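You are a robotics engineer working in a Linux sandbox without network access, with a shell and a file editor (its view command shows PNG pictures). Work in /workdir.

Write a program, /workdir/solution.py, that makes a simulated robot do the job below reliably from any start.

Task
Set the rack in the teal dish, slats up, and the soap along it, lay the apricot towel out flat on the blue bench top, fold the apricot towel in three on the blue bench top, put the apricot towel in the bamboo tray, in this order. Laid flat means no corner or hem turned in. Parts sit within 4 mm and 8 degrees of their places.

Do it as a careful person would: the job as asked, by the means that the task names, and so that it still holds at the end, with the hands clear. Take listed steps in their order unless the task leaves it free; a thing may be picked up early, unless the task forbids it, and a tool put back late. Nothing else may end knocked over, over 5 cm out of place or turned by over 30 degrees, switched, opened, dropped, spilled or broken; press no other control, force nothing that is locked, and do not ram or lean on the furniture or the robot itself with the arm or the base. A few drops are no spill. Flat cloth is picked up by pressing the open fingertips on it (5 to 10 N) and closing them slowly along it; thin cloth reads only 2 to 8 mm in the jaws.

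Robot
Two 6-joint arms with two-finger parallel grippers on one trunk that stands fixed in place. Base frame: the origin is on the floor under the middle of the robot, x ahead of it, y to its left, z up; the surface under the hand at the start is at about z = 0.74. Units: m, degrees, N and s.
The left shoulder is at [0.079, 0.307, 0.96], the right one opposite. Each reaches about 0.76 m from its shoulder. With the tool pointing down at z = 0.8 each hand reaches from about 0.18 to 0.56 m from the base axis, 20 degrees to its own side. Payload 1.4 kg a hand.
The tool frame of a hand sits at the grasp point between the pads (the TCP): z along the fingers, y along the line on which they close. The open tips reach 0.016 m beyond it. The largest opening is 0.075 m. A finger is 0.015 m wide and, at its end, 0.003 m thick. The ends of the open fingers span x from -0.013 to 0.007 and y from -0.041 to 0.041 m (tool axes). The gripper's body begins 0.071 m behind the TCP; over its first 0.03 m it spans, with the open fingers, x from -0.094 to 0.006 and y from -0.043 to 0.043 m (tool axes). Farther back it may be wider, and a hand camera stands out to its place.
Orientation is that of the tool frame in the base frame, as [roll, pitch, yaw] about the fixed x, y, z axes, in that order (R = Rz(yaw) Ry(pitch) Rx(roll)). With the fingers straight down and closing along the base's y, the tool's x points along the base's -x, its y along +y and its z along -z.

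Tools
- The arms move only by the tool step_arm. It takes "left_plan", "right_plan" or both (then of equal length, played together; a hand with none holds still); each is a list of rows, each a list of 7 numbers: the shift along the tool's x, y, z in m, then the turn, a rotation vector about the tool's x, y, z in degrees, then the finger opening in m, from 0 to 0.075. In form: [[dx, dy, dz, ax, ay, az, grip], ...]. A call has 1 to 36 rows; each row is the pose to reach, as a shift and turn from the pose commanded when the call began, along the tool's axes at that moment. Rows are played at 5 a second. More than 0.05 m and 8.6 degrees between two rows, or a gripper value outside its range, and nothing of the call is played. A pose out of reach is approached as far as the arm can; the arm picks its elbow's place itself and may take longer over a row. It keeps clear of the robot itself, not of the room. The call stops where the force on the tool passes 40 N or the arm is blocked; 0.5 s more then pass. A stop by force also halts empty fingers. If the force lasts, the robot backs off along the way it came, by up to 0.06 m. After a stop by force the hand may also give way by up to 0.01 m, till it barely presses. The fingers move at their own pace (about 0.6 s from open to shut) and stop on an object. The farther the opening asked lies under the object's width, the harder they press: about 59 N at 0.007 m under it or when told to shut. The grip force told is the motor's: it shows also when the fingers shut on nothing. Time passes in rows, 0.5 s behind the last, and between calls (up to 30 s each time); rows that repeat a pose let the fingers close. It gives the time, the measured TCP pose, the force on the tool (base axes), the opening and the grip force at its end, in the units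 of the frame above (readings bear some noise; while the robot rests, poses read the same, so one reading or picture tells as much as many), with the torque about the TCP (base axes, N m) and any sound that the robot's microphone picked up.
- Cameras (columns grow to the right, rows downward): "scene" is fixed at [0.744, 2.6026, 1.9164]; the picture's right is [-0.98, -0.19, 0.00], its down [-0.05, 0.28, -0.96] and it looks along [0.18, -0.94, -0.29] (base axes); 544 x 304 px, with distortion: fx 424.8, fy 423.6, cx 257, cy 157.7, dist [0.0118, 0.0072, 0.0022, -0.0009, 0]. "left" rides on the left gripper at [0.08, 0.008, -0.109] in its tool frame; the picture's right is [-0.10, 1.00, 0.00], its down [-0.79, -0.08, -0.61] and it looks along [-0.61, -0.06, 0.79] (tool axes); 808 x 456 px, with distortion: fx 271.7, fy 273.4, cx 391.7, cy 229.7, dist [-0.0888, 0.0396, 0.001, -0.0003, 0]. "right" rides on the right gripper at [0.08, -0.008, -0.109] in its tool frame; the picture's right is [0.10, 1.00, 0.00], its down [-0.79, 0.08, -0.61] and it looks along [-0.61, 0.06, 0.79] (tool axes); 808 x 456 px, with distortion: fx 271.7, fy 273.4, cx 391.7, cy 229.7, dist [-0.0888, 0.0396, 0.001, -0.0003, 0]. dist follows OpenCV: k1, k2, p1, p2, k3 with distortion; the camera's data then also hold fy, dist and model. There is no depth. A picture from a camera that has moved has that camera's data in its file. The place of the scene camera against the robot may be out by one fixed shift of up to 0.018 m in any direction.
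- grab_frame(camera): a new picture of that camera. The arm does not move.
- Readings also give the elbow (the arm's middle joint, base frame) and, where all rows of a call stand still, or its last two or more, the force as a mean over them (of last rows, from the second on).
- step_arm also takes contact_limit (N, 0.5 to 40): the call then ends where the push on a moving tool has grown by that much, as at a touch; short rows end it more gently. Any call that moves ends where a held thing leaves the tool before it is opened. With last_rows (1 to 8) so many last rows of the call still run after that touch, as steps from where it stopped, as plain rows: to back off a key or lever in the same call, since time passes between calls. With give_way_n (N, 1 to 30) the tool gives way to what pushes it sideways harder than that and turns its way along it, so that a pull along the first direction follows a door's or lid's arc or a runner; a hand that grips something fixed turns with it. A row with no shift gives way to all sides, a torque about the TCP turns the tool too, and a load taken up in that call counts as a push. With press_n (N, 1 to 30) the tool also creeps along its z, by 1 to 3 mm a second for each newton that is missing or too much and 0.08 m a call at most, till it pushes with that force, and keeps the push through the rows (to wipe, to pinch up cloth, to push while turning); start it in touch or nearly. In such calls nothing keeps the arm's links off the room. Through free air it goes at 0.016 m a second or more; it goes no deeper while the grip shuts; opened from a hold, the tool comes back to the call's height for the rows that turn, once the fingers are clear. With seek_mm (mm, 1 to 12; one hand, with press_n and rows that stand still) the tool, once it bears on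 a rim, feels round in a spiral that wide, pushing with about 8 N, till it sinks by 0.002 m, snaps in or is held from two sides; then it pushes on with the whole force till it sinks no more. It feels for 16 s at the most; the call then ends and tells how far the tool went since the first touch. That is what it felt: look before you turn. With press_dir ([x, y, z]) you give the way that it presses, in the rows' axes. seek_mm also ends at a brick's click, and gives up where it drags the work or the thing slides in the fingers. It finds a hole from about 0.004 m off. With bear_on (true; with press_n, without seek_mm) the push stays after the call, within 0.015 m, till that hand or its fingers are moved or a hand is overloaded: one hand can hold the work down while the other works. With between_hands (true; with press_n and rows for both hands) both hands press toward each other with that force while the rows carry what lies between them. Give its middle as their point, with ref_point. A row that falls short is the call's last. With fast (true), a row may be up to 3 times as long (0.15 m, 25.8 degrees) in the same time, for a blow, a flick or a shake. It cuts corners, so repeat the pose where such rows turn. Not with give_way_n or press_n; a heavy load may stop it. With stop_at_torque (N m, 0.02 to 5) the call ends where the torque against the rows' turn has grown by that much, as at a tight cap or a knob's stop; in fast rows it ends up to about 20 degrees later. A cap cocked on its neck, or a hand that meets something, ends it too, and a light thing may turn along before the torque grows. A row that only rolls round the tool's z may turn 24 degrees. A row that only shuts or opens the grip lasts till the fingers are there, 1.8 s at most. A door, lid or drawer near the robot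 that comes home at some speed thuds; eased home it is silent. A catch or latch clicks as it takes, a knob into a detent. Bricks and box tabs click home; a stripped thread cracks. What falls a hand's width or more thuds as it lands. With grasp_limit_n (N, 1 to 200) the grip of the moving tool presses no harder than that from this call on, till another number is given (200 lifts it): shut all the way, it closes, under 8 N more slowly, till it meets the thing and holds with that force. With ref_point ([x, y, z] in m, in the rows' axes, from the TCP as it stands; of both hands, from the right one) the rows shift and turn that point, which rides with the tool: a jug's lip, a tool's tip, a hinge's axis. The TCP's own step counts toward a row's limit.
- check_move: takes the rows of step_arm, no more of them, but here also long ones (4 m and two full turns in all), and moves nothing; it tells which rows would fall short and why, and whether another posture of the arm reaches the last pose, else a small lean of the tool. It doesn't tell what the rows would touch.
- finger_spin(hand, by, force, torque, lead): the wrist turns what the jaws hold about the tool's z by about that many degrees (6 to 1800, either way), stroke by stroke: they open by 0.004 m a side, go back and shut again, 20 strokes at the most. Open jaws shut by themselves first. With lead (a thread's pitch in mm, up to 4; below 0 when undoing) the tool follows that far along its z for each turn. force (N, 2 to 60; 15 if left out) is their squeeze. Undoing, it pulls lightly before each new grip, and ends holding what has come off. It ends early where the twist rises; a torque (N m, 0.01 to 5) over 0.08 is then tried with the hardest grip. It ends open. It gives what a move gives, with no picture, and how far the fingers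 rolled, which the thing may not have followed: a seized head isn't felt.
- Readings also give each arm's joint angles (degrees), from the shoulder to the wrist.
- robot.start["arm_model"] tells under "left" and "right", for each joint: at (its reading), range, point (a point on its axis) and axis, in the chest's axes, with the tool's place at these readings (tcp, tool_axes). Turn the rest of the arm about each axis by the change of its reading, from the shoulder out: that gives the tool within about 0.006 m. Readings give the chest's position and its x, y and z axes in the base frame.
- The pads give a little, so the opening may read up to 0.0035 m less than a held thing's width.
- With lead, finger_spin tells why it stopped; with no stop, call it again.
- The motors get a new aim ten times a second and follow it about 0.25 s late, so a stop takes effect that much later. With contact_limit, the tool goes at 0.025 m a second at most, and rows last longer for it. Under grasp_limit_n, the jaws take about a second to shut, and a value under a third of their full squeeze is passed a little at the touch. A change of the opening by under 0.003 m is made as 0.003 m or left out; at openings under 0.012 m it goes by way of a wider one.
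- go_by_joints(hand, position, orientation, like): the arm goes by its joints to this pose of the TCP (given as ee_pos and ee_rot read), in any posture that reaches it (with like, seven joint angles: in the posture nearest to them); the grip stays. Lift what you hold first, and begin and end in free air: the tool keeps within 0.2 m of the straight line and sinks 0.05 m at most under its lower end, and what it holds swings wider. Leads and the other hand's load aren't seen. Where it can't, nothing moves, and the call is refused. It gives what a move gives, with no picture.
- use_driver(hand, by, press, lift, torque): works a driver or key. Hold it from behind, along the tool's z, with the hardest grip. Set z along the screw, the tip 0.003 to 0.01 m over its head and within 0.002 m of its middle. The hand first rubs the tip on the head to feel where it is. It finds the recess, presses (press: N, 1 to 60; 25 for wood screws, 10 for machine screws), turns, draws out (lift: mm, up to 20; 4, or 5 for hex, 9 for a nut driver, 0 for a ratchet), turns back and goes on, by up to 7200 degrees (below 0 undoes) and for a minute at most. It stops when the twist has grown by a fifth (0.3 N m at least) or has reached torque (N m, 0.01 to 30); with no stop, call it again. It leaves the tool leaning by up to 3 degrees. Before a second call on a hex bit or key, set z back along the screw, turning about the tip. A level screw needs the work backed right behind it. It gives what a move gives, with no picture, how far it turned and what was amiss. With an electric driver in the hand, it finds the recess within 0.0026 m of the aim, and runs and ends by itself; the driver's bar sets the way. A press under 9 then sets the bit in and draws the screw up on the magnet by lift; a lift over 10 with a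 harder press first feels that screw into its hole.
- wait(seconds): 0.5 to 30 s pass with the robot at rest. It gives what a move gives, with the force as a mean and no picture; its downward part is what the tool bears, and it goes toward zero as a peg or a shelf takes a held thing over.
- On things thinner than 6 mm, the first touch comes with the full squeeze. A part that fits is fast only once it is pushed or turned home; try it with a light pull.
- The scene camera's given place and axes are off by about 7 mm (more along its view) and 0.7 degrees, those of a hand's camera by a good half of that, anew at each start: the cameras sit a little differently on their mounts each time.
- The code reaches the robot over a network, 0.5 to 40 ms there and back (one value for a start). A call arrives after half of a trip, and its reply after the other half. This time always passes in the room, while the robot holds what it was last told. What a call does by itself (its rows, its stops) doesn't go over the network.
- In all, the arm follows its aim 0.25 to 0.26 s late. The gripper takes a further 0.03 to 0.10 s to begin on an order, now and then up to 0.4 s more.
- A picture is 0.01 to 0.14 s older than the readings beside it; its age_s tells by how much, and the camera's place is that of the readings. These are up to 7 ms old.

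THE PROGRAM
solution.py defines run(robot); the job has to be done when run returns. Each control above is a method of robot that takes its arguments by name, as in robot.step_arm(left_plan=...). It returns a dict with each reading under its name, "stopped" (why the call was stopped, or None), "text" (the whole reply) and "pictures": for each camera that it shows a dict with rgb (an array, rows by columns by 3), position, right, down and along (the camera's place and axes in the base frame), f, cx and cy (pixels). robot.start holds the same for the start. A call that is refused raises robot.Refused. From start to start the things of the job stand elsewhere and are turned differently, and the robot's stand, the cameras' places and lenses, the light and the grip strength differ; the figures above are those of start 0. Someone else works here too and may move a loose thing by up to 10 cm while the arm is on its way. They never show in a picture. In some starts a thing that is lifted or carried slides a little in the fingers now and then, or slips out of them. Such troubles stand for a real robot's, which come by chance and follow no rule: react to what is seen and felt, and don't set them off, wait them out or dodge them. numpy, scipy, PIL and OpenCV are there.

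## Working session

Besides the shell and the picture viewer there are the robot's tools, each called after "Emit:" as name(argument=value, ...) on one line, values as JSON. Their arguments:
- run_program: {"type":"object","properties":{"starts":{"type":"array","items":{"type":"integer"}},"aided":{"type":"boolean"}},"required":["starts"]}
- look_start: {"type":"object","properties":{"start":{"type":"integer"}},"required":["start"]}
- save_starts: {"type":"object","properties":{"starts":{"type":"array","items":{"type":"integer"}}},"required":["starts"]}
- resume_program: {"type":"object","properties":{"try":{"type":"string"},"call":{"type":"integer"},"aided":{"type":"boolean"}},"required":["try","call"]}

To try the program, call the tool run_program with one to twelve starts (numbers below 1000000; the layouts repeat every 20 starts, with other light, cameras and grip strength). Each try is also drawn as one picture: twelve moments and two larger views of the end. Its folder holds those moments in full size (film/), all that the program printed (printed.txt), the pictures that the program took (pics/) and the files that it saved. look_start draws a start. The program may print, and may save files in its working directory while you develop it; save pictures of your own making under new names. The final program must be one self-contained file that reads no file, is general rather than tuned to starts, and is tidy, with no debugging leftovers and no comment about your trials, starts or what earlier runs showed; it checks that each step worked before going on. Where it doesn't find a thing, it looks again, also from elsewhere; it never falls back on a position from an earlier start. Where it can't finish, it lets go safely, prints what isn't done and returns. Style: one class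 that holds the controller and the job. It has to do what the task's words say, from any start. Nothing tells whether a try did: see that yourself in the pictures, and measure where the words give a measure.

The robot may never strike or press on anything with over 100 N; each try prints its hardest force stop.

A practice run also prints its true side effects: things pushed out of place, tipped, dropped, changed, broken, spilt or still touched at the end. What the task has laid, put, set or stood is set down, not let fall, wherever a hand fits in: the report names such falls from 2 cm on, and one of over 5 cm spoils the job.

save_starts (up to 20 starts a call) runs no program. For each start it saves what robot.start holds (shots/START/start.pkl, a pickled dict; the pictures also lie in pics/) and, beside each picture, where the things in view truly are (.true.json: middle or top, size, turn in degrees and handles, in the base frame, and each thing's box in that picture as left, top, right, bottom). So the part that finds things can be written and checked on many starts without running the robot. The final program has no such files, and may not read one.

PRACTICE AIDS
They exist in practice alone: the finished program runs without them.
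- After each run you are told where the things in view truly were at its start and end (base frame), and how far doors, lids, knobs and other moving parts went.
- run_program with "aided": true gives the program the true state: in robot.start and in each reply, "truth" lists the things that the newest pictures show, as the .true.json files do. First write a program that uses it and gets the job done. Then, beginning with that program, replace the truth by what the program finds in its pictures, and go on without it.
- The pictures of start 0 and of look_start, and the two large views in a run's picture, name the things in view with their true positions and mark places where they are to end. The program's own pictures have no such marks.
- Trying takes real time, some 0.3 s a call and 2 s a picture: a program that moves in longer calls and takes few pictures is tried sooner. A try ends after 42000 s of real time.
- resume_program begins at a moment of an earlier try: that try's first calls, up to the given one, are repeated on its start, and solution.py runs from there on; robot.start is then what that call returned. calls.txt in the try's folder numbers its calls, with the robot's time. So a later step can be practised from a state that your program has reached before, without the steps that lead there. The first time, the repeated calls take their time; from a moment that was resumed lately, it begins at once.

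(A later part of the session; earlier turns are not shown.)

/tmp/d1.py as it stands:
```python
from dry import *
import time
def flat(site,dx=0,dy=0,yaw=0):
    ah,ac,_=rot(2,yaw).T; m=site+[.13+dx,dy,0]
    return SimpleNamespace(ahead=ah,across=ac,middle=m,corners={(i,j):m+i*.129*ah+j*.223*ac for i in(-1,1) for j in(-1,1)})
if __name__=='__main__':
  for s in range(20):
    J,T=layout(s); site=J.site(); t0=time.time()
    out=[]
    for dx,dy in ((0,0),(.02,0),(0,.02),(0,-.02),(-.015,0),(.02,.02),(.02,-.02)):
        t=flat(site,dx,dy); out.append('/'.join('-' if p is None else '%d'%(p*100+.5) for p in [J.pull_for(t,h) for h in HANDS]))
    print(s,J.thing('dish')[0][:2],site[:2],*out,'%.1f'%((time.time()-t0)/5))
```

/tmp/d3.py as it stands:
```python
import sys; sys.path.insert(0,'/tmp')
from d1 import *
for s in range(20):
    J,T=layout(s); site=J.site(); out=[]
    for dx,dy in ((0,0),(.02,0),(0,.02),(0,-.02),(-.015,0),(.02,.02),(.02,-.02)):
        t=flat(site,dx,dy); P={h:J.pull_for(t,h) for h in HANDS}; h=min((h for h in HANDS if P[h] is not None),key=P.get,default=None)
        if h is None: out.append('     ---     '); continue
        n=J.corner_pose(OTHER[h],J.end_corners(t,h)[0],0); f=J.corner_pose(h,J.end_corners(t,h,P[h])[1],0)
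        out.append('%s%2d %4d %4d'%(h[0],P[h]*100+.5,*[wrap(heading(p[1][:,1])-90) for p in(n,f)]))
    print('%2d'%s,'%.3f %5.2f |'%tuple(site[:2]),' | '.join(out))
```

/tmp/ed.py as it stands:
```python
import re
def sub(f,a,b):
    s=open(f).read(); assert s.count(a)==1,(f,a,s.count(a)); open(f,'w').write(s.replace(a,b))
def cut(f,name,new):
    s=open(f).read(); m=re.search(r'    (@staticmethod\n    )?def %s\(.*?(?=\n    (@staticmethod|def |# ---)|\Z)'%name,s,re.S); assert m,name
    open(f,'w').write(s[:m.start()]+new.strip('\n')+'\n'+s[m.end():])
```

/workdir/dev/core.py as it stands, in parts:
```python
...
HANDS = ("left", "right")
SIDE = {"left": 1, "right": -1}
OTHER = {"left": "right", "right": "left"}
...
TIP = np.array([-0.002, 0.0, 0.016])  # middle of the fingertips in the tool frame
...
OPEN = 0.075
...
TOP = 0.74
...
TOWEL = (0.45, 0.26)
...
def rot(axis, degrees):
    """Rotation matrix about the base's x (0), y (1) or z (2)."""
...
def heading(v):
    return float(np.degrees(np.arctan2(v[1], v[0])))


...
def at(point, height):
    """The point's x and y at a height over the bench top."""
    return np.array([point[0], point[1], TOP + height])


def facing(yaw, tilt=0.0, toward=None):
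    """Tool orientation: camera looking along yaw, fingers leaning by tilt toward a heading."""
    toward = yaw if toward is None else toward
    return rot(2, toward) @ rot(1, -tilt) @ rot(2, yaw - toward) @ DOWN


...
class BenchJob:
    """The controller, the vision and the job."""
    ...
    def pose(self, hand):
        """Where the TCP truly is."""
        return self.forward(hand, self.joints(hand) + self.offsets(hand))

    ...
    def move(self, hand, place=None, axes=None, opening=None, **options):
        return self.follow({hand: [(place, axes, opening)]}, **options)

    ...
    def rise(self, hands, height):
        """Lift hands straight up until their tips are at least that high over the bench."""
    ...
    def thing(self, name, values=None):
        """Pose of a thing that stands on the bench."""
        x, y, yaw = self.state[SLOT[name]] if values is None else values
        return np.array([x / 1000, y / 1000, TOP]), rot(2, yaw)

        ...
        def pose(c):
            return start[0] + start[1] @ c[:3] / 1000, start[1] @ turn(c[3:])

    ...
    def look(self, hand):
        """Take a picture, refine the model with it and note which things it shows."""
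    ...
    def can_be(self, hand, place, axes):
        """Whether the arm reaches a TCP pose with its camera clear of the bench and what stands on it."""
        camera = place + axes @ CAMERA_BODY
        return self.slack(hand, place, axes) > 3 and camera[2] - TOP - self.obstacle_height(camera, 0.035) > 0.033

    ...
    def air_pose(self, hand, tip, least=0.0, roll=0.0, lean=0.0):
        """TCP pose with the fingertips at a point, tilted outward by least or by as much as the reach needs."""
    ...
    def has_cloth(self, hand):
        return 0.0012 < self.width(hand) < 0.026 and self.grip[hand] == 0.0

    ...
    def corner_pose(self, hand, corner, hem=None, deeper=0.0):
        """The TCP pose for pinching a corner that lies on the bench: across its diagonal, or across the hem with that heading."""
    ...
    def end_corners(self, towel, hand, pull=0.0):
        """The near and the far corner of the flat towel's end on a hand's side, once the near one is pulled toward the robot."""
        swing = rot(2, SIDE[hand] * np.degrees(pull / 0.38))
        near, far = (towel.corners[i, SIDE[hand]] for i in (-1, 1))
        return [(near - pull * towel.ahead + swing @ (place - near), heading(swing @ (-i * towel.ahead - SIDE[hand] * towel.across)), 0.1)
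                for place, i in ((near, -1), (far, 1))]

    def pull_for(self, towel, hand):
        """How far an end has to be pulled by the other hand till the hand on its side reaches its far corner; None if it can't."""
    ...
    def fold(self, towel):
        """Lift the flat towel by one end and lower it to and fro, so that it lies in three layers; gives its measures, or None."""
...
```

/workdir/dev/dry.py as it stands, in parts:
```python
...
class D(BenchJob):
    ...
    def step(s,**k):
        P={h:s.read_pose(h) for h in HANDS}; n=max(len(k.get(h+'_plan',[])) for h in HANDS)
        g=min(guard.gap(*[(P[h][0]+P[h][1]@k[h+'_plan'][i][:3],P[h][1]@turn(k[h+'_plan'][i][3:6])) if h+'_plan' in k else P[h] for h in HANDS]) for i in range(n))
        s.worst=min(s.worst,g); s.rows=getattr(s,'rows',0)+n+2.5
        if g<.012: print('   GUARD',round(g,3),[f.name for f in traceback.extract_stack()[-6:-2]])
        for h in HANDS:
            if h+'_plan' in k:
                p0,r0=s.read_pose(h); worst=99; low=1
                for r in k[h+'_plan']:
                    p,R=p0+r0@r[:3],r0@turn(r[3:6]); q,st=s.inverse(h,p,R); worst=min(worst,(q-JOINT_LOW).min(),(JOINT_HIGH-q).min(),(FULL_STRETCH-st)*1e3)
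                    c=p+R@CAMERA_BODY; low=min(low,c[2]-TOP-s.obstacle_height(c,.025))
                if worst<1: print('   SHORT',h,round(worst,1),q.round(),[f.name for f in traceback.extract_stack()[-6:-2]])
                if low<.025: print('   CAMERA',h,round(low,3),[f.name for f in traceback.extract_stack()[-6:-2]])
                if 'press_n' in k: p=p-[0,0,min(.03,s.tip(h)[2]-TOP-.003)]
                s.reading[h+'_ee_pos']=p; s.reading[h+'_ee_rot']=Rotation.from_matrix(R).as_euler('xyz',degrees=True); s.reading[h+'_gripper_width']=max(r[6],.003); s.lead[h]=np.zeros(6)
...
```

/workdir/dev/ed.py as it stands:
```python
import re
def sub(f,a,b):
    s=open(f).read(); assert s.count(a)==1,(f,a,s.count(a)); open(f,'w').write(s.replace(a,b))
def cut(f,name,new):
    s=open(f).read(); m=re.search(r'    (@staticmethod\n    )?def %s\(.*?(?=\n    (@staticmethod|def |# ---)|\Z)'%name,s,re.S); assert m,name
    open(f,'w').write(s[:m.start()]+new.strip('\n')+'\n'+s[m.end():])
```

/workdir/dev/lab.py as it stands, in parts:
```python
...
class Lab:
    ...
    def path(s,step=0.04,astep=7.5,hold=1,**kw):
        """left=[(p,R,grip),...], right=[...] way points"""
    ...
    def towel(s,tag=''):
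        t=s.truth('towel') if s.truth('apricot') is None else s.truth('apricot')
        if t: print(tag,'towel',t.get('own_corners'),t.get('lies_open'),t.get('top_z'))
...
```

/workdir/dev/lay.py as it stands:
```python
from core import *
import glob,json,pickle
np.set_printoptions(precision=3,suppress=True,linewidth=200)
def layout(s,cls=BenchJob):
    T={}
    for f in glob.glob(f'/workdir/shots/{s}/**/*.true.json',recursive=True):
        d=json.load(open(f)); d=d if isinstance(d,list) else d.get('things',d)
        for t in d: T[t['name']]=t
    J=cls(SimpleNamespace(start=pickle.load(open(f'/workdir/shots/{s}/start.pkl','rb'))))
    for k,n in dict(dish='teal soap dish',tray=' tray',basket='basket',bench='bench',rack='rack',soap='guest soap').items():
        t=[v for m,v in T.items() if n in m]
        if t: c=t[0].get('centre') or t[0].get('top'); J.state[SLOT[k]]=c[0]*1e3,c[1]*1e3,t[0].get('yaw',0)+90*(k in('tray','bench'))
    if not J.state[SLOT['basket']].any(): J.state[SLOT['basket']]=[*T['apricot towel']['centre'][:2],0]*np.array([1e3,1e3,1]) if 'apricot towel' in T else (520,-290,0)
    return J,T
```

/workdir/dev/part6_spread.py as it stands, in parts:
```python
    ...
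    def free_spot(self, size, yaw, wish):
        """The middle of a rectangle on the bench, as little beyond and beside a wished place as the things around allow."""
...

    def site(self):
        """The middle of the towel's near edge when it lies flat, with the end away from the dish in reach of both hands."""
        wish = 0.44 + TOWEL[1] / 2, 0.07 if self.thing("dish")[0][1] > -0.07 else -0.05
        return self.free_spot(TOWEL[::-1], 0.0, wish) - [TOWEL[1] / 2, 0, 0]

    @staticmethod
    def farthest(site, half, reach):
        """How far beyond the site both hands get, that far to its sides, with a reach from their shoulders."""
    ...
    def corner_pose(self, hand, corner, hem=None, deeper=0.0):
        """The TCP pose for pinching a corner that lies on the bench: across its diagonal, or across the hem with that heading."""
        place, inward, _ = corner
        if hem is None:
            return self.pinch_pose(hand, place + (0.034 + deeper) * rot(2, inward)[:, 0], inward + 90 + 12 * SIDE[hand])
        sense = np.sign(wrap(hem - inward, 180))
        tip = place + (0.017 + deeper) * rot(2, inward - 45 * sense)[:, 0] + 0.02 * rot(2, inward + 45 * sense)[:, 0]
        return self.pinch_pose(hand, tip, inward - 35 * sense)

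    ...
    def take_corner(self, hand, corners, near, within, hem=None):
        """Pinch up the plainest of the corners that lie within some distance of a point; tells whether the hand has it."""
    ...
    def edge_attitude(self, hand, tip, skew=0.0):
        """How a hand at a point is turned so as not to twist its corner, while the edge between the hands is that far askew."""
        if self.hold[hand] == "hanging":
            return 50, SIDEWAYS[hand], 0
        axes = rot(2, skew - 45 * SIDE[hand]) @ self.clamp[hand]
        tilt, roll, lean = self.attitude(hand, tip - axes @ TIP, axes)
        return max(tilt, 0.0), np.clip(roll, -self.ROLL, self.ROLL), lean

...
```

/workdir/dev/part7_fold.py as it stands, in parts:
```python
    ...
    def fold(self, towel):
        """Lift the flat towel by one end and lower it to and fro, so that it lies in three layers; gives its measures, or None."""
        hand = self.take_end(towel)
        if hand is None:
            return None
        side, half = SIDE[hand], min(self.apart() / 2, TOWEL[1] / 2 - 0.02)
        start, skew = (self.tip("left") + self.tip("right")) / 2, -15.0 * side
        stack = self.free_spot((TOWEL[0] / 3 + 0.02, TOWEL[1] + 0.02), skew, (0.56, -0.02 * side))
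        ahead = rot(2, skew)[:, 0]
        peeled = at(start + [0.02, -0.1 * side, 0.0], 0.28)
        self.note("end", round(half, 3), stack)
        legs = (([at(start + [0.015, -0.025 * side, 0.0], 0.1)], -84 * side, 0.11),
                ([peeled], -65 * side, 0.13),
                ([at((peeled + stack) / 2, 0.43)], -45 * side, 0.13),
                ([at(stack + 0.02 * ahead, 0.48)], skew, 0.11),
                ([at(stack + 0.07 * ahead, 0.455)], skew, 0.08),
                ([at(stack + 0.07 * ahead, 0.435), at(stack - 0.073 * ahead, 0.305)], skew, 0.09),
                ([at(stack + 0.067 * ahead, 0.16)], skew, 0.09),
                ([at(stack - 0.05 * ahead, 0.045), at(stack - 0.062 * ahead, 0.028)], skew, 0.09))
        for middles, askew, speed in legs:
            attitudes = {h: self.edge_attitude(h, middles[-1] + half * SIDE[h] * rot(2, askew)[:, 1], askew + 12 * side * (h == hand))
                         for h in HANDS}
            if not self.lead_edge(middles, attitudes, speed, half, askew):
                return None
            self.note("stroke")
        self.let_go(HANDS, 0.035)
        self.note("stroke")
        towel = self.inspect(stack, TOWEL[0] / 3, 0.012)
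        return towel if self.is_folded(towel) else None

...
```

```bash
cd /workdir/dev; cat > /tmp/e.py <<'E'
from ed import *
cut('part6_spread.py','site','''
    def site(self):
        """The middle of the towel's near edge when it lies flat, with the end away from the dish in reach of both hands."""
        x, y, _ = self.thing("dish")[0]
        aside = (0.06 + 0.5 * max(0.0, x - 0.37)) * (1 if y > -0.07 else -1)
        return self.free_spot(TOWEL[::-1], 0.0, (0.44 + TOWEL[1] / 2, aside)) - [TOWEL[1] / 2, 0, 0]
''')
E
PYTHONPATH=$PYTHONPATH:. python3 /tmp/e.py && ./build.sh && PYTHONPATH=$PYTHONPATH:. python3 /tmp/d3.py
cat > /tmp/d4.py <<'E'
import sys; sys.path.insert(0,'/tmp')
from d1 import *
class E(D):
    quiet=True
    def note(s,*a):
        if not s.quiet: D.note(s,*a)
    def chart(s,v,h=0): return None
    def corners_in(s,c,b=0): return []
    def inspect(s,m,d,h=0):
        try: BenchJob.inspect(s,m,d,h)
        except AttributeError: pass
    @staticmethod
    def measure(c): return None
for s in [int(a) for a in sys.argv[2:]] or range(20):
    J,T=layout(s,E); J.quiet=sys.argv[1]=='q'; site=J.site(); t=flat(site); print('layout',s,site[:2])
    J.inspect(t.middle,.26); J.rows=0
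    J.fold(t); print('  sim',J.rows/5,'gap %.3f'%J.worst)
E
PYTHONPATH=$PYTHONPATH:. python3 /tmp/d4.py v 7 2>&1 | cut -c1-200
```

```text
 0 0.455 -0.04 | l 0   10  -11 | l 0   17  -11 | l 0   19   -9 | l 0    9  -13 | l 0   11  -11 | l 0   25   -9 | l 1   15  -12
 1 0.440  0.07 | r 0   -9    0 | r 0   -8    0 | r 0   -8    9 | r 0  -11   -9 | r 0  -10    0 | r 1   -7    0 | r 0   -9   -9
 2 0.440 -0.06 | l 0   10  -13 | l 0    9  -13 | l 0   11  -12 | l 0    9  -15 | l 0   11  -14 | l 0   10  -11 | l 0   15   -7
 3 0.440  0.06 | r 0   -3   13 | r 0   -1   13 | r 0  -31   15 | r 0  -11   12 | r 0   -4   14 | r 0    7    7 | r 0  -10   11
 4 0.440 -0.06 | l 0   10  -13 | l 0    9  -13 | l 0   11  -12 | l 0    9  -15 | l 0   11  -14 | l 0   10  -11 | l 0   15   -7
 5 0.515  0.12 | r 6   -9   22 | r 7    0   22 | r 6    0   32 | r 5  -10   21 | r 5  -10   -6 | r 8    0   31 | r 7   -9   12
 6 0.440  0.04 | r 0  -64   -2 | r 0  -62   -3 | r 0  -55    6 | l 0   37   -6 | r 0  -65   -2 | r 0  -54    6 | r 0  -64  -12
 7 0.485  0.09 | r 2   -5    7 | r 4  -79    6 | r 3    3    8 | r 2  -14    5 | r 1  -14    7 | r 5  -78    0 |      ---     
 8 0.470 -0.08 | l 1   14   -6 | l 3   13   -5 | l 0    8  -13 | l 1   13   -8 | l 0   15   -7 | l 2   14   -4 | l 3   12   -7
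 9 0.440 -0.06 | l 0   10  -13 | l 0    9  -13 | l 0   11  -12 | l 0    9  -15 | l 0   11  -14 | l 0   10  -11 | l 0   15   -7
10 0.465  0.06 | r 0   -8   13 | r 2  -14    5 | r 1   -7    7 | r 0   -9   12 | r 0   -9   14 | r 2   -5    6 | r 1  -15   11
11 0.520  0.09 | r 7  -10   20 | r 8  -17   11 | r 7   -9   -8 | r 7  -19   10 | r 6  -11   20 | r 9  -15  -16 | r 8  -33   10
12 0.440  0.06 | r 0  -10   13 | r 0   -9   13 | r 0   -9   15 | r 0  -11   12 | r 0  -11   14 | r 0   -7    7 | r 0  -10   11
13 0.525  0.10 | r 6  -10   -1 |      ---      | r 7   -8    0 | r 6  -11   26 | r 5  -10    0 | r 8   -7    0 |      ---     
14 0.440  0.07 | r 0  -47    0 | r 0  -38   14 | r 0  -16    9 | r 0  -56   -9 | r 0  -25    0 | r 0  -37    8 | r 0  -47   12
15 0.535 -0.09 | l 7   17    2 | l 8   31   -3 | l 6   26   -3 | l 7    8    1 | l 5   10   -5 |      ---      | l 9   15    2
16 0.510  0.09 | r 5  -11   -9 | r 6  -10   20 | r 5  -10    0 | r 4  -12   19 | r 4  -12   -8 | r 7   -9   28 | r 6  -26   18
17 0.440  0.06 | r 0    4    6 | r 0  -69    6 | r 0  -31   15 | r 0   -4   -2 | r 0    3    6 | r 0  -67    7 | r 0  -70   -3
18 0.440  0.00 | l 0   21   -8 | l 0   35   -8 | l 0   37   -6 | l 0   12  -10 | l 0   15   -8 | r 0  -79   10 | l 0   19  -10
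19 0.510  0.08 | r 5  -11   -2 | r 7  -18  -10 | r 5  -10    0 | r 5  -13  -11 | r 4  -12   -1 | r 7   -9   -1 | r 7  -27  -19
layout 7 [0.485 0.087]
  # inspect0 None [[0.407, 0.262, 0.306], [0.42, -0.129, 0.297]] [[23.0, -0.0, -0.0], [22.0, 0.0, 0.0]] gap 0.208
  # inspect None [[0.694, 0.288, 0.214], [0.695, -0.114, 0.215]] [[35.0, -98.0, -0.0], [41.0, 98.0, 0.0]] gap 0.220
  # pulls {'left': None, 'right': np.float64(0.02)} [[0.694, 0.288, 0.214], [0.695, -0.114, 0.215]] [[35.0, -98.0, -0.0], [41.0, 98.0, 0.0]] gap 1.000
  # again [] [[0.478, -0.116, 0.046], [0.661, -0.268, 0.15]] [[29.0, 33.0, 22.0], [34.0, -0.0, 0.0]] gap 0.098
  # corners [] [[0.482, -0.116, 0.011], [0.661, -0.268, 0.15]] [[29.0, 33.0, 22.0], [34.0, -0.0, 0.0]] gap 0.107
  # corners [] [[0.467, -0.118, 0.026], [0.661, -0.268, 0.15]] [[29.0, 34.0, 22.0], [34.0, -0.0, 0.0]] gap 0.123
  # corners [] [[0.452, -0.12, 0.026], [0.661, -0.268, 0.15]] [[29.0, 35.0, 23.0], [34.0, -0.0, 0.0]] gap 0.128
  # again [] [[0.452, -0.12, 0.026], [0.661, -0.122, 0.046]] [[29.0, 35.0, 23.0], [38.0, -6.0, -5.0]] gap 0.040
   GUARD 0.008 ['take_corner', 'pinch', 'move', 'follow']
   GUARD 0.009 ['fold', 'take_end', 'take_corner', 'pinch']
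  # end 0.11 [0.57 0.02 0.74] [[0.452, -0.12, 0.026], [0.672, -0.124, 0.048]] [[29.0, 35.0, 23.0], [39.0, -6.0, -4.0]] gap 0.008
   GUARD -0.002 ['<module>', 'fold', 'lead_edge', 'sweep']
  # stroke [[0.468, -0.084, 0.104], [0.687, -0.106, 0.106]] [[32.0, 26.0, 18.0], [43.0, -21.0, -17.0]] gap -0.002
   GUARD -0.003 ['<module>', 'fold', 'lead_edge', 'sweep']
  # stroke [[0.483, 0.026, 0.288], [0.68, -0.067, 0.286]] [[37.0, 2.0, 1.0], [59.0, -42.0, -29.0]] gap -0.003
  # stroke [[0.497, 0.079, 0.434], [0.651, -0.079, 0.44]] [[51.0, -20.0, -14.0], [71.0, -64.0, -36.0]] gap 0.012
  # stroke [[0.561, 0.133, 0.48], [0.615, -0.081, 0.482]] [[62.0, -57.0, -32.0], [67.0, -100.0, -39.0]] gap 0.031
  # stroke [[0.607, 0.147, 0.46], [0.67, -0.068, 0.45]] [[64.0, -60.0, -32.0], [73.0, -100.0, -38.0]] gap 0.050
  # stroke [[0.468, 0.107, 0.308], [0.525, -0.103, 0.308]] [[24.0, -50.0, -29.0], [26.0, -100.0, -38.0]] gap 0.039
  # stroke [[0.606, 0.145, 0.152], [0.664, -0.073, 0.153]] [[24.0, -60.0, -33.0], [37.0, -99.0, -39.0]] gap 0.041
  # stroke [[0.477, 0.111, 0.021], [0.534, -0.101, 0.021]] [[21.0, -50.0, -29.0], [-0.0, -100.0, -38.0]] gap 0.031
  # stroke [[0.444, 0.141, 0.12], [0.496, -0.099, 0.12]] [[21.0, -51.0, -29.0], [0.0, -101.0, -37.0]] gap 0.034
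  # inspect0 None [[0.364, 0.217, 0.305], [0.368, -0.188, 0.306]] [[23.0, 0.0, 0.0], [23.0, 0.0, 0.0]] gap 0.091
  # inspect None [[0.617, 0.221, 0.216], [0.617, -0.181, 0.216]] [[30.0, -98.0, -0.0], [30.0, 98.0, 0.0]] gap 0.232
  sim 60.4 gap 1.000
```

```bash
cd /workdir/dev; cat > /tmp/d5.py <<'E'
import sys; sys.path.insert(0,'/tmp')
from d1 import *
for s in (7,1,5,11,13,16,8,15,6,14):
    J,T=layout(s); site=J.site(); t=flat(site); P={h:J.pull_for(t,h) for h in HANDS}; h=min((h for h in HANDS if P[h] is not None),key=P.get)
    o=OTHER[h]; n0=J.corner_pose(o,J.end_corners(t,h)[0],0); n,f=J.end_corners(t,h,P[h]); F=J.corner_pose(h,f,0)
    tip=n0[0]+n0[1]@TIP-P[h]*t.ahead+[0,0,.02]
    out=[]
    for dy in (0,):
      for name,R in (('same',n0[1]),('-25',facing(-25*SIDE[o],40)),('-45',facing(-45*SIDE[o],40)),('-45/48',facing(-45*SIDE[o],48)),('-70',facing(-70*SIDE[o],42)),('own',J.air_pose(o,tip,55,-60*SIDE[o])[1])):
        N=(tip-R@TIP,R); L,Rr=(N,F) if o=='left' else (F,N); g=guard.gap(L,Rr,True)
        out.append('%s %.3f (%d,%d) %s'%(name,g[0],*g[1],'ok' if J.can_be(o,*N) else 'XX'))
    print(s,h[0],P[h],'%.3f'%np.linalg.norm(tip-F[0]-F[1]@TIP),' | '.join(out))
print(guard.X.round(3),guard.IDX)
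E
PYTHONPATH=$PYTHONPATH:. python3 /tmp/d5.py
```

```text
7 r 0.02 0.220 same 0.002 (3,1) ok | -25 0.024 (3,1) ok | -45 0.032 (3,1) XX | -45/48 0.052 (11,12) XX | -70 0.035 (3,0) XX | own 0.056 (11,12) XX
1 r 0.0 0.219 same -0.003 (3,1) ok | -25 0.026 (3,2) XX | -45 0.028 (3,1) XX | -45/48 0.033 (11,12) XX | -70 0.029 (11,12) ok | own 0.038 (11,12) ok
5 r 0.06 0.222 same 0.028 (3,1) ok | -25 0.062 (3,1) ok | -45 0.075 (3,1) ok | -45/48 0.099 (10,4) ok | -70 0.072 (3,0) XX | own 0.095 (7,4) XX
11 r 0.07 0.222 same 0.048 (3,2) ok | -25 0.064 (3,1) ok | -45 0.074 (3,1) ok | -45/48 0.103 (3,1) ok | -70 0.076 (3,0) XX | own 0.098 (7,4) XX
13 r 0.06 0.222 same 0.018 (3,2) ok | -25 0.031 (3,1) ok | -45 0.041 (3,1) XX | -45/48 0.049 (11,12) XX | -70 0.041 (3,0) XX | own 0.053 (11,12) XX
16 r 0.05 0.221 same 0.009 (3,2) ok | -25 0.023 (3,2) ok | -45 0.029 (3,1) ok | -45/48 0.033 (11,12) ok | -70 0.030 (11,12) XX | own 0.038 (11,12) XX
8 l 0.01 0.219 same -0.005 (1,3) ok | -25 0.022 (1,3) ok | -45 0.028 (1,3) ok | -45/48 0.048 (12,11) ok | -70 0.032 (0,3) ok | own 0.052 (12,11) ok
15 l 0.07 0.222 same 0.034 (2,3) ok | -25 0.033 (1,3) ok | -45 0.042 (1,3) ok | -45/48 0.050 (12,11) ok | -70 0.043 (0,3) ok | own 0.054 (12,11) ok
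6 r 0.0 0.219 same 0.000 (3,1) ok | -25 0.021 (3,2) XX | -45 0.030 (11,12) XX | -45/48 0.032 (11,12) XX | -70 0.028 (11,12) ok | own 0.037 (11,12) ok
14 r 0.0 0.219 same -0.017 (3,1) ok | -25 0.026 (3,2) XX | -45 0.028 (3,1) ok | -45/48 0.033 (11,12) ok | -70 0.029 (11,12) ok | own 0.038 (11,12) ok
[[-0.004 -0.038 -0.002  0.027]
 [-0.08   0.     0.     0.04 ]
 [-0.16   0.     0.     0.04 ]
 [ 0.049 -0.01   0.01   0.036]
 [-0.016  0.     0.036  0.049]
 [-0.046 -0.009 -0.004  0.023]
 [-0.048 -0.017 -0.153  0.026]
 [-0.017  0.067 -0.071  0.028]
 [-0.078 -0.041 -0.097  0.008]
 [-0.093  0.017 -0.13   0.005]
 [-0.049  0.027 -0.058  0.022]
 [-0.006 -0.001 -0.005  0.027]
 [ 0.094  0.022 -0.109  0.02 ]
 [ 0.032 -0.019 -0.11   0.01 ]] [1 1 1 2 2 3 4 4 4 4 4 4 4 4]
```

```bash
cd /workdir/dev; cat > /tmp/e.py <<'E'
from ed import *
sub('part6_spread.py','inward - 35 * sense','inward - 22 * sense')
cut('part7_fold.py','take_end','''
    def pull_corner(self, hand, point):
        """Draw a held corner to a point, as low as can be with the wrist out of the other arm's way."""
        poses = ((at(point, height), facing(yaw * SIDE[hand], tilt))
                 for height in (0.02, 0.035, 0.05, 0.065, 0.08) for tilt in (42, 48) for yaw in (-35, -25, -45))
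        tip, axes = next((pose for pose in poses if self.can_be(hand, pose[0] - pose[1] @ TIP, pose[1])), (point, self.pose(hand)[1]))
        self.rise([hand], tip[2] - TOP)
        self.move(hand, tip - axes @ TIP, axes, pace=0.012, hold=1)

    def take_end(self, towel):
        """Pinch up both corners of one end of the flat towel; gives the hand that has the far one, or None."""
        pulls = {hand: self.pull_for(towel, hand) for hand in HANDS}
        hand = min((hand for hand in HANDS if pulls[hand] is not None), key=pulls.get, default=None)
        self.note("pulls", pulls)
        if hand is None:
            return None
        puller, hem = OTHER[hand], heading(towel.ahead)
        near, far = self.end_corners(towel, hand)
        self.move(hand, *self.air_pose(hand, at(far[0] - 0.08 * towel.ahead + 0.14 * SIDE[hand] * towel.across, 0.16), 30), OPEN)
        if not self.take_corner(puller, [near], near[0], 0.01, hem):
            return None
        start = self.tip(puller)
        for pull in max(0.0, pulls[hand] - 0.02) + np.arange(0.0, 0.05, 0.015):
            self.pull_corner(puller, start - pull * towel.ahead)
            far = self.end_corners(towel, hand, pull + 0.015)[1]
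            seen = [c for c in self.corners_in(self.chart([self.look(hand)]), 0.5) if np.linalg.norm(c[0] - far[0]) < 0.06]
            self.note("corners", seen)
            far = seen[0] if seen else far
            if self.corner_pose(hand, (far[0] + 0.004 * towel.ahead, *far[1:]), hem):
                break
        return hand if self.has_cloth(puller) and self.take_corner(hand, [far], far[0], 0.01, hem) else None
''')
sub('part7_fold.py','askew + 12 * side * (h == hand))','askew)')
E
PYTHONPATH=$PYTHONPATH:. python3 /tmp/e.py && ./build.sh && PYTHONPATH=$PYTHONPATH:. python3 /tmp/d3.py | cut -c1-90;  PYTHONPATH=$PYTHONPATH:. python3 /tmp/d4.py v 7 2>&1 | cut -c1-200; PYTHONPATH=$PYTHONPATH:. python3 /tmp/d4.py q 2>&1 | cut -c1-150
```

```text
 0 0.455 -0.04 | l 0   25  -19 | l 0   24  -11 | l 0   27  -24 | l 0   24  -20 | l 0   26 
 1 0.440  0.07 | r 0  -17    0 | r 0  -16    0 | r 0  -23    9 | r 0  -26   -9 | r 0  -25 
 2 0.440 -0.06 | l 0   25  -21 | l 0   24  -21 | l 0   26  -19 | l 0   24  -23 | l 0   26 
 3 0.440  0.06 | r 0   -3   21 | r 0   -1   21 | r 0  -31   23 | r 0  -11   19 | r 0  -49 
 4 0.440 -0.06 | l 0   25  -21 | l 0   24  -21 | l 0   26  -19 | l 0   24  -23 | l 0   26 
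 5 0.515  0.12 | r 6   -9   22 | r 7    0   22 | r 6    0   32 | r 5  -18   21 | r 5  -17 
 6 0.440  0.04 | r 0  -64   -2 | r 0  -62   -3 | r 0  -55    6 | l 0   37  -21 | r 0  -65 
 7 0.485  0.09 | r 2   -5   22 | r 4  -79   13 | r 3    3   15 | r 2  -14   12 | r 1  -14 
 8 0.470 -0.08 | l 1   22  -21 | l 3   28  -20 | l 0   23  -20 | l 1   20  -23 | l 0   23 
 9 0.440 -0.06 | l 0   25  -21 | l 0   24  -21 | l 0   26  -19 | l 0   24  -23 | l 0   26 
10 0.465  0.06 | r 0   -8   21 | r 2  -14   20 | r 1   -7   22 | r 0  -17   19 | r 0   -9 
11 0.520  0.09 | r 7  -25   20 | r 8  -24   11 | r 7  -24   21 | r 7  -27   10 | r 6  -26 
12 0.440  0.06 | r 0  -18   21 | r 0  -16   21 | r 0  -31   23 | r 0  -26   19 | r 0  -19 
13 0.525  0.10 | r 6  -17   -1 |      ---      | r 7   -8    0 | r 6  -18   26 | r 5  -18 
14 0.440  0.07 | r 0  -47   29 | r 0  -38   21 | r 0  -23   31 | r 0  -56   35 | r 0  -25 
15 0.535 -0.09 | l 7   25  -12 | l 8   31  -11 | l 6   26  -10 | l 7   23  -13 | l 5   25 
16 0.510  0.09 | r 5  -26   28 | r 6  -25   20 | r 5  -25   29 | r 4  -20   19 | r 4  -20 
17 0.440  0.06 | r 0    4    6 | r 0  -69    6 | r 0  -31   15 | r 0   -4   34 | r 0  -49 
18 0.440  0.00 | l 0   21  -23 | l 0   35  -15 | l 0   37  -21 | l 0   27  -25 | l 0   22 
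19 0.510  0.08 | r 5  -26   -2 | r 7  -25  -10 | r 5  -25    0 | r 5  -28  -11 | r 4  -27 
layout 7 [0.485 0.087]
  # inspect0 None [[0.407, 0.262, 0.306], [0.42, -0.129, 0.297]] [[23.0, -0.0, -0.0], [22.0, 0.0, 0.0]] gap 0.208
  # inspect None [[0.694, 0.288, 0.214], [0.695, -0.114, 0.215]] [[35.0, -98.0, -0.0], [41.0, 98.0, 0.0]] gap 0.220
  # pulls {'left': None, 'right': np.float64(0.02)} [[0.694, 0.288, 0.214], [0.695, -0.114, 0.215]] [[35.0, -98.0, -0.0], [41.0, 98.0, 0.0]] gap 1.000
  # again [] [[0.478, -0.116, 0.046], [0.662, -0.278, 0.152]] [[29.0, 33.0, 22.0], [34.0, -0.0, 0.0]] gap 0.104
  # corners [] [[0.493, -0.117, 0.025], [0.662, -0.278, 0.152]] [[41.0, 14.0, 12.0], [34.0, -0.0, 0.0]] gap 0.114
  # corners [] [[0.478, -0.117, 0.025], [0.662, -0.278, 0.152]] [[42.0, 7.0, 6.0], [34.0, -0.0, 0.0]] gap 0.153
  # again [] [[0.478, -0.117, 0.025], [0.667, -0.144, 0.046]] [[42.0, 7.0, 6.0], [38.0, 0.0, -0.0]] gap 0.067
  # end 0.102 [0.57 0.02 0.74] [[0.478, -0.117, 0.025], [0.678, -0.144, 0.048]] [[42.0, 7.0, 6.0], [39.0, -0.0, 0.0]] gap 0.055
   GUARD 0.005 ['<module>', 'fold', 'lead_edge', 'sweep']
  # stroke [[0.494, -0.092, 0.095], [0.694, -0.114, 0.106]] [[31.0, 26.0, 18.0], [44.0, -3.0, -2.0]] gap 0.005
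   GUARD 0.001 ['<module>', 'fold', 'lead_edge', 'sweep']
  # stroke [[0.506, 0.014, 0.288], [0.689, -0.072, 0.286]] [[37.0, 1.0, 1.0], [60.0, -21.0, -16.0]] gap 0.001
  # stroke [[0.51, 0.069, 0.435], [0.653, -0.077, 0.438]] [[53.0, -20.0, -14.0], [73.0, -40.0, -28.0]] gap 0.027
  # stroke [[0.562, 0.125, 0.482], [0.614, -0.072, 0.479]] [[63.0, -56.0, -31.0], [71.0, -75.0, -38.0]] gap 0.063
  # stroke [[0.609, 0.138, 0.461], [0.667, -0.06, 0.449]] [[65.0, -59.0, -32.0], [77.0, -74.0, -38.0]] gap 0.067
  # stroke [[0.47, 0.1, 0.308], [0.523, -0.095, 0.304]] [[24.0, -49.0, -28.0], [28.0, -77.0, -38.0]] gap 0.060
  # stroke [[0.608, 0.137, 0.152], [0.662, -0.065, 0.166]] [[25.0, -59.0, -32.0], [42.0, -74.0, -38.0]] gap 0.062
   CAMERA right 0.02 ['<module>', 'fold', 'lead_edge', 'sweep']
  # stroke [[0.479, 0.103, 0.021], [0.534, -0.092, 0.023]] [[21.0, -50.0, -29.0], [8.0, -77.0, -38.0]] gap 0.055
   CAMERA right 0.02 ['<module>', 'fold', 'let_go']
  # stroke [[0.446, 0.133, 0.12], [0.494, -0.093, 0.122]] [[22.0, -50.0, -29.0], [8.0, -77.0, -38.0]] gap 0.055
  # inspect0 None [[0.364, 0.217, 0.305], [0.368, -0.188, 0.306]] [[23.0, 0.0, 0.0], [23.0, 0.0, 0.0]] gap 0.119
  # inspect None [[0.617, 0.221, 0.216], [0.617, -0.181, 0.216]] [[30.0, -98.0, -0.0], [30.0, 98.0, 0.0]] gap 0.232
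  sim 58.7 gap 1.000
layout 0 [ 0.455 -0.037]
  sim 57.6 gap 0.020
layout 1 [0.44 0.07]
   GUARD 0.002 ['take_end', 'take_corner', 'hover', 'follow']
   GUARD 0.007 ['take_corner', 'pinch', 'move', 'follow']
   GUARD 0.012 ['take_corner', 'pinch', 'move', 'follow']
   GUARD -0.011 ['<module>', 'fold', 'lead_edge', 'sweep']
   GUARD -0.021 ['<module>', 'fold', 'lead_edge', 'sweep']
   GUARD 0.004 ['<module>', 'fold', 'lead_edge', 'sweep']
   GUARD 0.009 ['<module>', 'fold', 'lead_edge', 'sweep']
  sim 58.0 gap -0.021
layout 2 [ 0.44 -0.06]
  sim 57.2 gap 0.012
layout 3 [0.44 0.06]
  sim 57.4 gap 0.018
layout 4 [ 0.44 -0.06]
  sim 57.2 gap 0.012
layout 5 [0.515 0.118]
   CAMERA right 0.02 ['<module>', 'fold', 'lead_edge', 'sweep']
   CAMERA right 0.02 ['<module>', 'fold', 'let_go']
  sim 58.7 gap 0.019
layout 6 [0.44 0.04]
   GUARD 0.011 ['<module>', 'fold', 'lead_edge', 'sweep']
   GUARD -0.008 ['<module>', 'fold', 'lead_edge', 'sweep']
  sim 58.6 gap -0.008
layout 7 [0.485 0.087]
   GUARD 0.005 ['<module>', 'fold', 'lead_edge', 'sweep']
   GUARD 0.001 ['<module>', 'fold', 'lead_edge', 'sweep']
   CAMERA right 0.02 ['<module>', 'fold', 'lead_edge', 'sweep']
   CAMERA right 0.02 ['<module>', 'fold', 'let_go']
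  sim 58.7 gap 0.001
layout 8 [ 0.47  -0.077]
   GUARD 0.006 ['<module>', 'fold', 'lead_edge', 'sweep']
   GUARD -0.005 ['<module>', 'fold', 'lead_edge', 'sweep']
  sim 57.2 gap -0.005
layout 9 [ 0.44 -0.06]
  sim 57.2 gap 0.012
layout 10 [0.465 0.065]
   CAMERA right 0.017 ['fold', 'take_end', 'take_corner', 'pinch']
   GUARD 0.012 ['<module>', 'fold', 'lead_edge', 'sweep']
   GUARD 0.008 ['<module>', 'fold', 'lead_edge', 'sweep']
   CAMERA right 0.017 ['<module>', 'fold', 'lead_edge', 'sweep']
   CAMERA right 0.017 ['<module>', 'fold', 'let_go']
  sim 57.0 gap 0.008
layout 11 [0.52  0.091]
  sim 59.5 gap 0.030
layout 12 [0.44 0.06]
   GUARD 0.011 ['<module>', 'fold', 'lead_edge', 'sweep']
   GUARD 0.007 ['<module>', 'fold', 'lead_edge', 'sweep']
  sim 57.0 gap 0.007
layout 13 [0.525 0.098]
   GUARD 0.011 ['<module>', 'fold', 'lead_edge', 'sweep']
   CAMERA right 0.014 ['<module>', 'fold', 'lead_edge', 'sweep']
   CAMERA right 0.014 ['<module>', 'fold', 'let_go']
   CAMERA right 0.021 ['<module>', 'fold', 'let_go', 'sweep']
  sim 59.7 gap 0.011
layout 14 [0.44 0.07]
  sim 57.4 gap 0.020
layout 15 [ 0.535 -0.088]
   CAMERA right 0.018 ['<module>', 'fold', 'lead_edge', 'sweep']
   CAMERA right 0.018 ['<module>', 'fold', 'let_go']
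   CAMERA right 0.024 ['<module>', 'fold', 'let_go', 'sweep']
  sim 56.6 gap 0.029
layout 16 [0.51  0.088]
  sim 58.7 gap 0.031
layout 17 [0.44 0.06]
   GUARD 0.004 ['<module>', 'fold', 'lead_edge', 'sweep']
  sim 59.6 gap 0.004
layout 18 [0.44 0.  ]
  sim 56.8 gap 0.027
layout 19 [0.51  0.083]
   GUARD 0.003 ['<module>', 'fold', 'lead_edge', 'sweep']
   GUARD -0.002 ['<module>', 'fold', 'lead_edge', 'sweep']
  sim 60.5 gap -0.002
```

```bash
cd /workdir/dev; cat > /tmp/e.py <<'E'
from ed import *
sub('part7_fold.py','for tilt in (42, 48) for yaw in (-35, -25, -45))','for tilt in (48, 42) for yaw in (-40, -30, -50, -70))')
sub('part6_spread.py','np.clip(roll, -self.ROLL, self.ROLL), lean','np.clip(roll, -self.ROLL, self.ROLL), 0.6 * lean')
sub('part7_fold.py','''            attitudes = {h: self.edge_attitude(h, middles[-1] + half * SIDE[h] * rot(2, askew)[:, 1], askew)
                         for h in HANDS}
''','''            # The hand that reaches across turns ahead of the edge, to keep its wrist from the other arm.
            turns = {hand: askew, OTHER[hand]: -side * min(abs(askew), 50)}
            attitudes = {h: self.edge_attitude(h, middles[-1] + half * SIDE[h] * rot(2, askew)[:, 1], turns[h]) for h in HANDS}
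''')
E
PYTHONPATH=$PYTHONPATH:. python3 /tmp/e.py && ./build.sh && PYTHONPATH=$PYTHONPATH:. python3 /tmp/d4.py q 2>&1 | cut -c1-150 | paste -s | sed 's/layout/\n/g; s/\t/ /g; s/  */ /g'
```

```text
 0 [ 0.455 -0.037] sim 57.2 gap 0.025 
 1 [0.44 0.07] GUARD 0.002 ['take_end', 'take_corner', 'hover', 'follow'] GUARD 0.007 ['take_corner', 'pinch', 'move', 'follow'] GUARD 0.012 ['take_corner', 'pinch', 'move', 'follow'] GUARD 0.008 ['<module>', 'fold', 'lead_edge', 'sweep'] GUARD 0.002 ['<module>', 'fold', 'lead_edge', 'sweep'] sim 58.4 gap 0.002 
 2 [ 0.44 -0.06] GUARD 0.011 ['<module>', 'fold', 'lead_edge', 'sweep'] sim 57.2 gap 0.011 
 3 [0.44 0.06] sim 57.0 gap 0.033 
 4 [ 0.44 -0.06] GUARD 0.011 ['<module>', 'fold', 'lead_edge', 'sweep'] sim 57.2 gap 0.011 
 5 [0.515 0.118] sim 58.7 gap 0.026 
 6 [0.44 0.04] GUARD 0.006 ['<module>', 'fold', 'lead_edge', 'sweep'] GUARD 0.005 ['<module>', 'fold', 'lead_edge', 'sweep'] GUARD -0.003 ['<module>', 'fold', 'lead_edge', 'sweep'] GUARD -0.003 ['<module>', 'fold', 'let_go'] GUARD -0.003 ['<module>', 'fold', 'let_go', 'sweep'] sim 59.2 gap -0.003 
 7 [0.485 0.087] sim 58.5 gap 0.024 
 8 [ 0.47 -0.077] GUARD 0.0 ['<module>', 'fold', 'lead_edge', 'sweep'] GUARD -0.003 ['<module>', 'fold', 'lead_edge', 'sweep'] sim 57.4 gap -0.003 
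 9 [ 0.44 -0.06] GUARD 0.011 ['<module>', 'fold', 'lead_edge', 'sweep'] sim 57.2 gap 0.011 
 10 [0.465 0.065] CAMERA right 0.017 ['fold', 'take_end', 'take_corner', 'pinch'] sim 57.2 gap 0.027 
 11 [0.52 0.091] sim 59.1 gap 0.032 
 12 [0.44 0.06] sim 57.2 gap 0.014 
 13 [0.525 0.098] sim 59.9 gap 0.028 
 14 [0.44 0.07] GUARD 0.007 ['<module>', 'fold', 'lead_edge', 'sweep'] sim 58.0 gap 0.007 
 15 [ 0.535 -0.088] sim 56.8 gap 0.027 
 16 [0.51 0.088] sim 58.5 gap 0.026 
 17 [0.44 0.06] sim 59.0 gap 0.017 
 18 [0.44 0. ] sim 56.8 gap 0.048 
 19 [0.51 0.083] GUARD 0.009 ['<module>', 'fold', 'lead_edge', 'sweep'] sim 59.9 gap 0.009
```

```bash
cd /workdir/dev; sed -i "s/g=min(guard.gap(\*\[\(.*\)\]) for i in range(n))/g,who=min(guard.gap(*[\1],True) for i in range(n))/; s/print('   GUARD',round(g,3),/print('   GUARD',round(g,3),[int(w) for w in who],/" dry.py; PYTHONPATH=$PYTHONPATH:. python3 /tmp/d4.py v 1 6 8 2>&1 | grep -v inspect | cut -c1-170
```

```text
layout 1 [0.44 0.07]
  # pulls {'left': None, 'right': np.float64(0.0)} [[0.649, 0.271, 0.215], [0.649, -0.131, 0.214]] [[29.0, -98.0, -0.0], [31.0, 98.0, 0.0]] gap 1.000
  # again [] [[0.434, -0.127, 0.047], [0.619, -0.294, 0.165]] [[25.0, 28.0, 15.0], [31.0, -0.0, 0.0]] gap 0.119
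  # corners [] [[0.451, -0.131, 0.055], [0.619, -0.294, 0.165]] [[42.0, 6.0, 5.0], [31.0, -0.0, 0.0]] gap 0.112
   GUARD 0.002 [11, 12] ['take_end', 'take_corner', 'hover', 'follow']
  # again [] [[0.451, -0.131, 0.055], [0.636, -0.141, 0.046]] [[42.0, 6.0, 5.0], [33.0, -19.0, -14.0]] gap 0.002
   GUARD 0.007 [11, 12] ['take_corner', 'pinch', 'move', 'follow']
  # end 0.1 [0.56 0.02 0.74] [[0.451, -0.131, 0.055], [0.649, -0.144, 0.047]] [[42.0, 6.0, 5.0], [34.0, -19.0, -13.0]] gap 0.007
   GUARD 0.008 [11, 12] ['<module>', 'fold', 'lead_edge', 'sweep']
  # stroke [[0.466, -0.101, 0.095], [0.664, -0.119, 0.106]] [[29.0, -11.0, -4.0], [36.0, -24.0, -9.0]] gap 0.008
   GUARD 0.002 [3, 0] ['<module>', 'fold', 'lead_edge', 'sweep']
  # stroke [[0.478, 0.007, 0.284], [0.659, -0.078, 0.286]] [[29.0, -20.0, -7.0], [51.0, -45.0, -17.0]] gap 0.002
  # stroke [[0.493, 0.064, 0.438], [0.633, -0.079, 0.436]] [[51.0, -30.0, -10.0], [64.0, -68.0, -21.0]] gap 0.018
  # stroke [[0.556, 0.122, 0.476], [0.602, -0.071, 0.486]] [[57.0, -70.0, -17.0], [63.0, -100.0, -21.0]] gap 0.031
  # stroke [[0.601, 0.138, 0.459], [0.657, -0.058, 0.45]] [[59.0, -74.0, -17.0], [66.0, -100.0, -21.0]] gap 0.069
  # stroke [[0.461, 0.098, 0.308], [0.513, -0.092, 0.309]] [[21.0, -62.0, -16.0], [22.0, -100.0, -20.0]] gap 0.042
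  # stroke [[0.599, 0.135, 0.155], [0.651, -0.063, 0.15]] [[20.0, -73.0, -18.0], [30.0, -100.0, -21.0]] gap 0.042
  # stroke [[0.47, 0.101, 0.021], [0.523, -0.089, 0.023]] [[12.0, -63.0, -16.0], [-1.0, -100.0, -20.0]] gap 0.015
  # stroke [[0.438, 0.126, 0.123], [0.488, -0.095, 0.126]] [[12.0, -63.0, -16.0], [-0.0, -101.0, -20.0]] gap 0.015
  sim 58.4 gap 1.000
layout 6 [0.44 0.04]
  # pulls {'left': None, 'right': np.float64(0.0)} [[0.649, 0.241, 0.215], [0.649, -0.161, 0.214]] [[29.0, -98.0, -0.0], [29.0, 98.0, 0.0]] gap 1.000
  # again [] [[0.445, -0.144, 0.046], [0.619, -0.324, 0.165]] [[31.0, -13.0, -9.0], [31.0, -0.0, 0.0]] gap 0.143
  # corners [] [[0.453, -0.156, 0.026], [0.619, -0.324, 0.165]] [[49.0, -0.0, -0.0], [31.0, -0.0, 0.0]] gap 0.134
  # again [] [[0.453, -0.156, 0.026], [0.636, -0.173, 0.046]] [[49.0, -0.0, -0.0], [31.0, -13.0, -9.0]] gap 0.032
  # end 0.1 [0.56 0.02 0.74] [[0.453, -0.156, 0.026], [0.65, -0.176, 0.047]] [[49.0, -0.0, -0.0], [32.0, -13.0, -8.0]] gap 0.024
   GUARD 0.006 [10, 12] ['<module>', 'fold', 'lead_edge', 'sweep']
  # stroke [[0.468, -0.129, 0.095], [0.666, -0.147, 0.106]] [[25.0, -53.0, -17.0], [35.0, -18.0, -6.0]] gap 0.006
   GUARD 0.005 [3, 0] ['<module>', 'fold', 'lead_edge', 'sweep']
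  # stroke [[0.48, -0.021, 0.284], [0.662, -0.106, 0.274]] [[28.0, -63.0, -18.0], [49.0, -39.0, -14.0]] gap 0.005
  # stroke [[0.494, 0.049, 0.435], [0.638, -0.091, 0.425]] [[46.0, -77.0, -20.0], [63.0, -62.0, -18.0]] gap 0.026
  # stroke [[0.552, 0.126, 0.485], [0.602, -0.071, 0.486]] [[54.0, -100.0, -17.0], [63.0, -100.0, -20.0]] gap 0.044
  # stroke [[0.605, 0.138, 0.45], [0.656, -0.058, 0.449]] [[54.0, -100.0, -16.0], [66.0, -100.0, -19.0]] gap 0.057
  # stroke [[0.46, 0.095, 0.308], [0.513, -0.092, 0.309]] [[18.0, -100.0, -18.0], [22.0, -100.0, -19.0]] gap 0.025
  # stroke [[0.599, 0.138, 0.151], [0.651, -0.063, 0.15]] [[15.0, -100.0, -16.0], [30.0, -99.0, -20.0]] gap 0.026
   GUARD -0.003 [10, 12] ['<module>', 'fold', 'lead_edge', 'sweep']
  # stroke [[0.47, 0.098, 0.021], [0.523, -0.09, 0.023]] [[-1.0, -100.0, -18.0], [-1.0, -100.0, -19.0]] gap -0.003
   GUARD -0.003 [10, 12] ['<module>', 'fold', 'let_go']
   GUARD -0.003 [10, 12] ['<module>', 'fold', 'let_go', 'sweep']
  # stroke [[0.443, 0.123, 0.123], [0.488, -0.095, 0.126]] [[-1.0, -100.0, -18.0], [-0.0, -101.0, -19.0]] gap -0.003
  sim 59.2 gap 1.000
layout 8 [ 0.47  -0.077]
  # pulls {'left': np.float64(0.01), 'right': None} [[0.68, 0.124, 0.215], [0.679, -0.278, 0.214]] [[37.0, -98.0, -0.0], [32.0, 98.0, 0.0]] gap 1.000
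  # again [] [[0.646, 0.287, 0.15], [0.465, 0.118, 0.046]] [[30.0, 0.0, -0.0], [27.0, -21.0, -12.0]] gap 0.113
  # corners [] [[0.646, 0.287, 0.15], [0.481, 0.123, 0.026]] [[30.0, 0.0, -0.0], [48.0, -3.0, -4.0]] gap 0.114
  # again [] [[0.667, 0.145, 0.046], [0.481, 0.123, 0.026]] [[41.0, -6.0, -6.0], [48.0, -3.0, -4.0]] gap 0.083
  # end 0.099 [ 0.585 -0.02   0.74 ] [[0.677, 0.144, 0.048], [0.481, 0.123, 0.026]] [[42.0, -6.0, -5.0], [48.0, -3.0, -4.0]] gap 0.074
   GUARD 0.0 [0, 3] ['<module>', 'fold', 'lead_edge', 'sweep']
  # stroke [[0.693, 0.116, 0.106], [0.496, 0.096, 0.095]] [[43.0, -1.0, -0.0], [28.0, 18.0, 6.0]] gap 0.000
   GUARD -0.003 [0, 3] ['<module>', 'fold', 'lead_edge', 'sweep']
  # stroke [[0.689, 0.073, 0.277], [0.509, -0.01, 0.285]] [[58.0, 16.0, 9.0], [34.0, 26.0, 9.0]] gap -0.003
  # stroke [[0.659, 0.076, 0.436], [0.521, -0.065, 0.435]] [[73.0, 33.0, 16.0], [54.0, 36.0, 12.0]] gap 0.048
  # stroke [[0.627, 0.07, 0.486], [0.576, -0.123, 0.485]] [[73.0, 68.0, 24.0], [61.0, 77.0, 18.0]] gap 0.087
  # stroke [[0.682, 0.058, 0.45], [0.627, -0.138, 0.458]] [[77.0, 67.0, 23.0], [62.0, 80.0, 17.0]] gap 0.099
  # stroke [[0.538, 0.091, 0.296], [0.486, -0.097, 0.308]] [[28.0, 69.0, 24.0], [22.0, 69.0, 17.0]] gap 0.084
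  # stroke [[0.676, 0.063, 0.15], [0.626, -0.134, 0.156]] [[41.0, 66.0, 24.0], [24.0, 80.0, 18.0]] gap 0.085
  # stroke [[0.545, 0.091, 0.019], [0.495, -0.1, 0.021]] [[13.0, 69.0, 24.0], [9.0, 70.0, 17.0]] gap 0.056
  # stroke [[0.505, 0.098, 0.121], [0.464, -0.125, 0.123]] [[13.0, 69.0, 24.0], [9.0, 70.0, 17.0]] gap 0.055
  sim 57.4 gap 1.000
```

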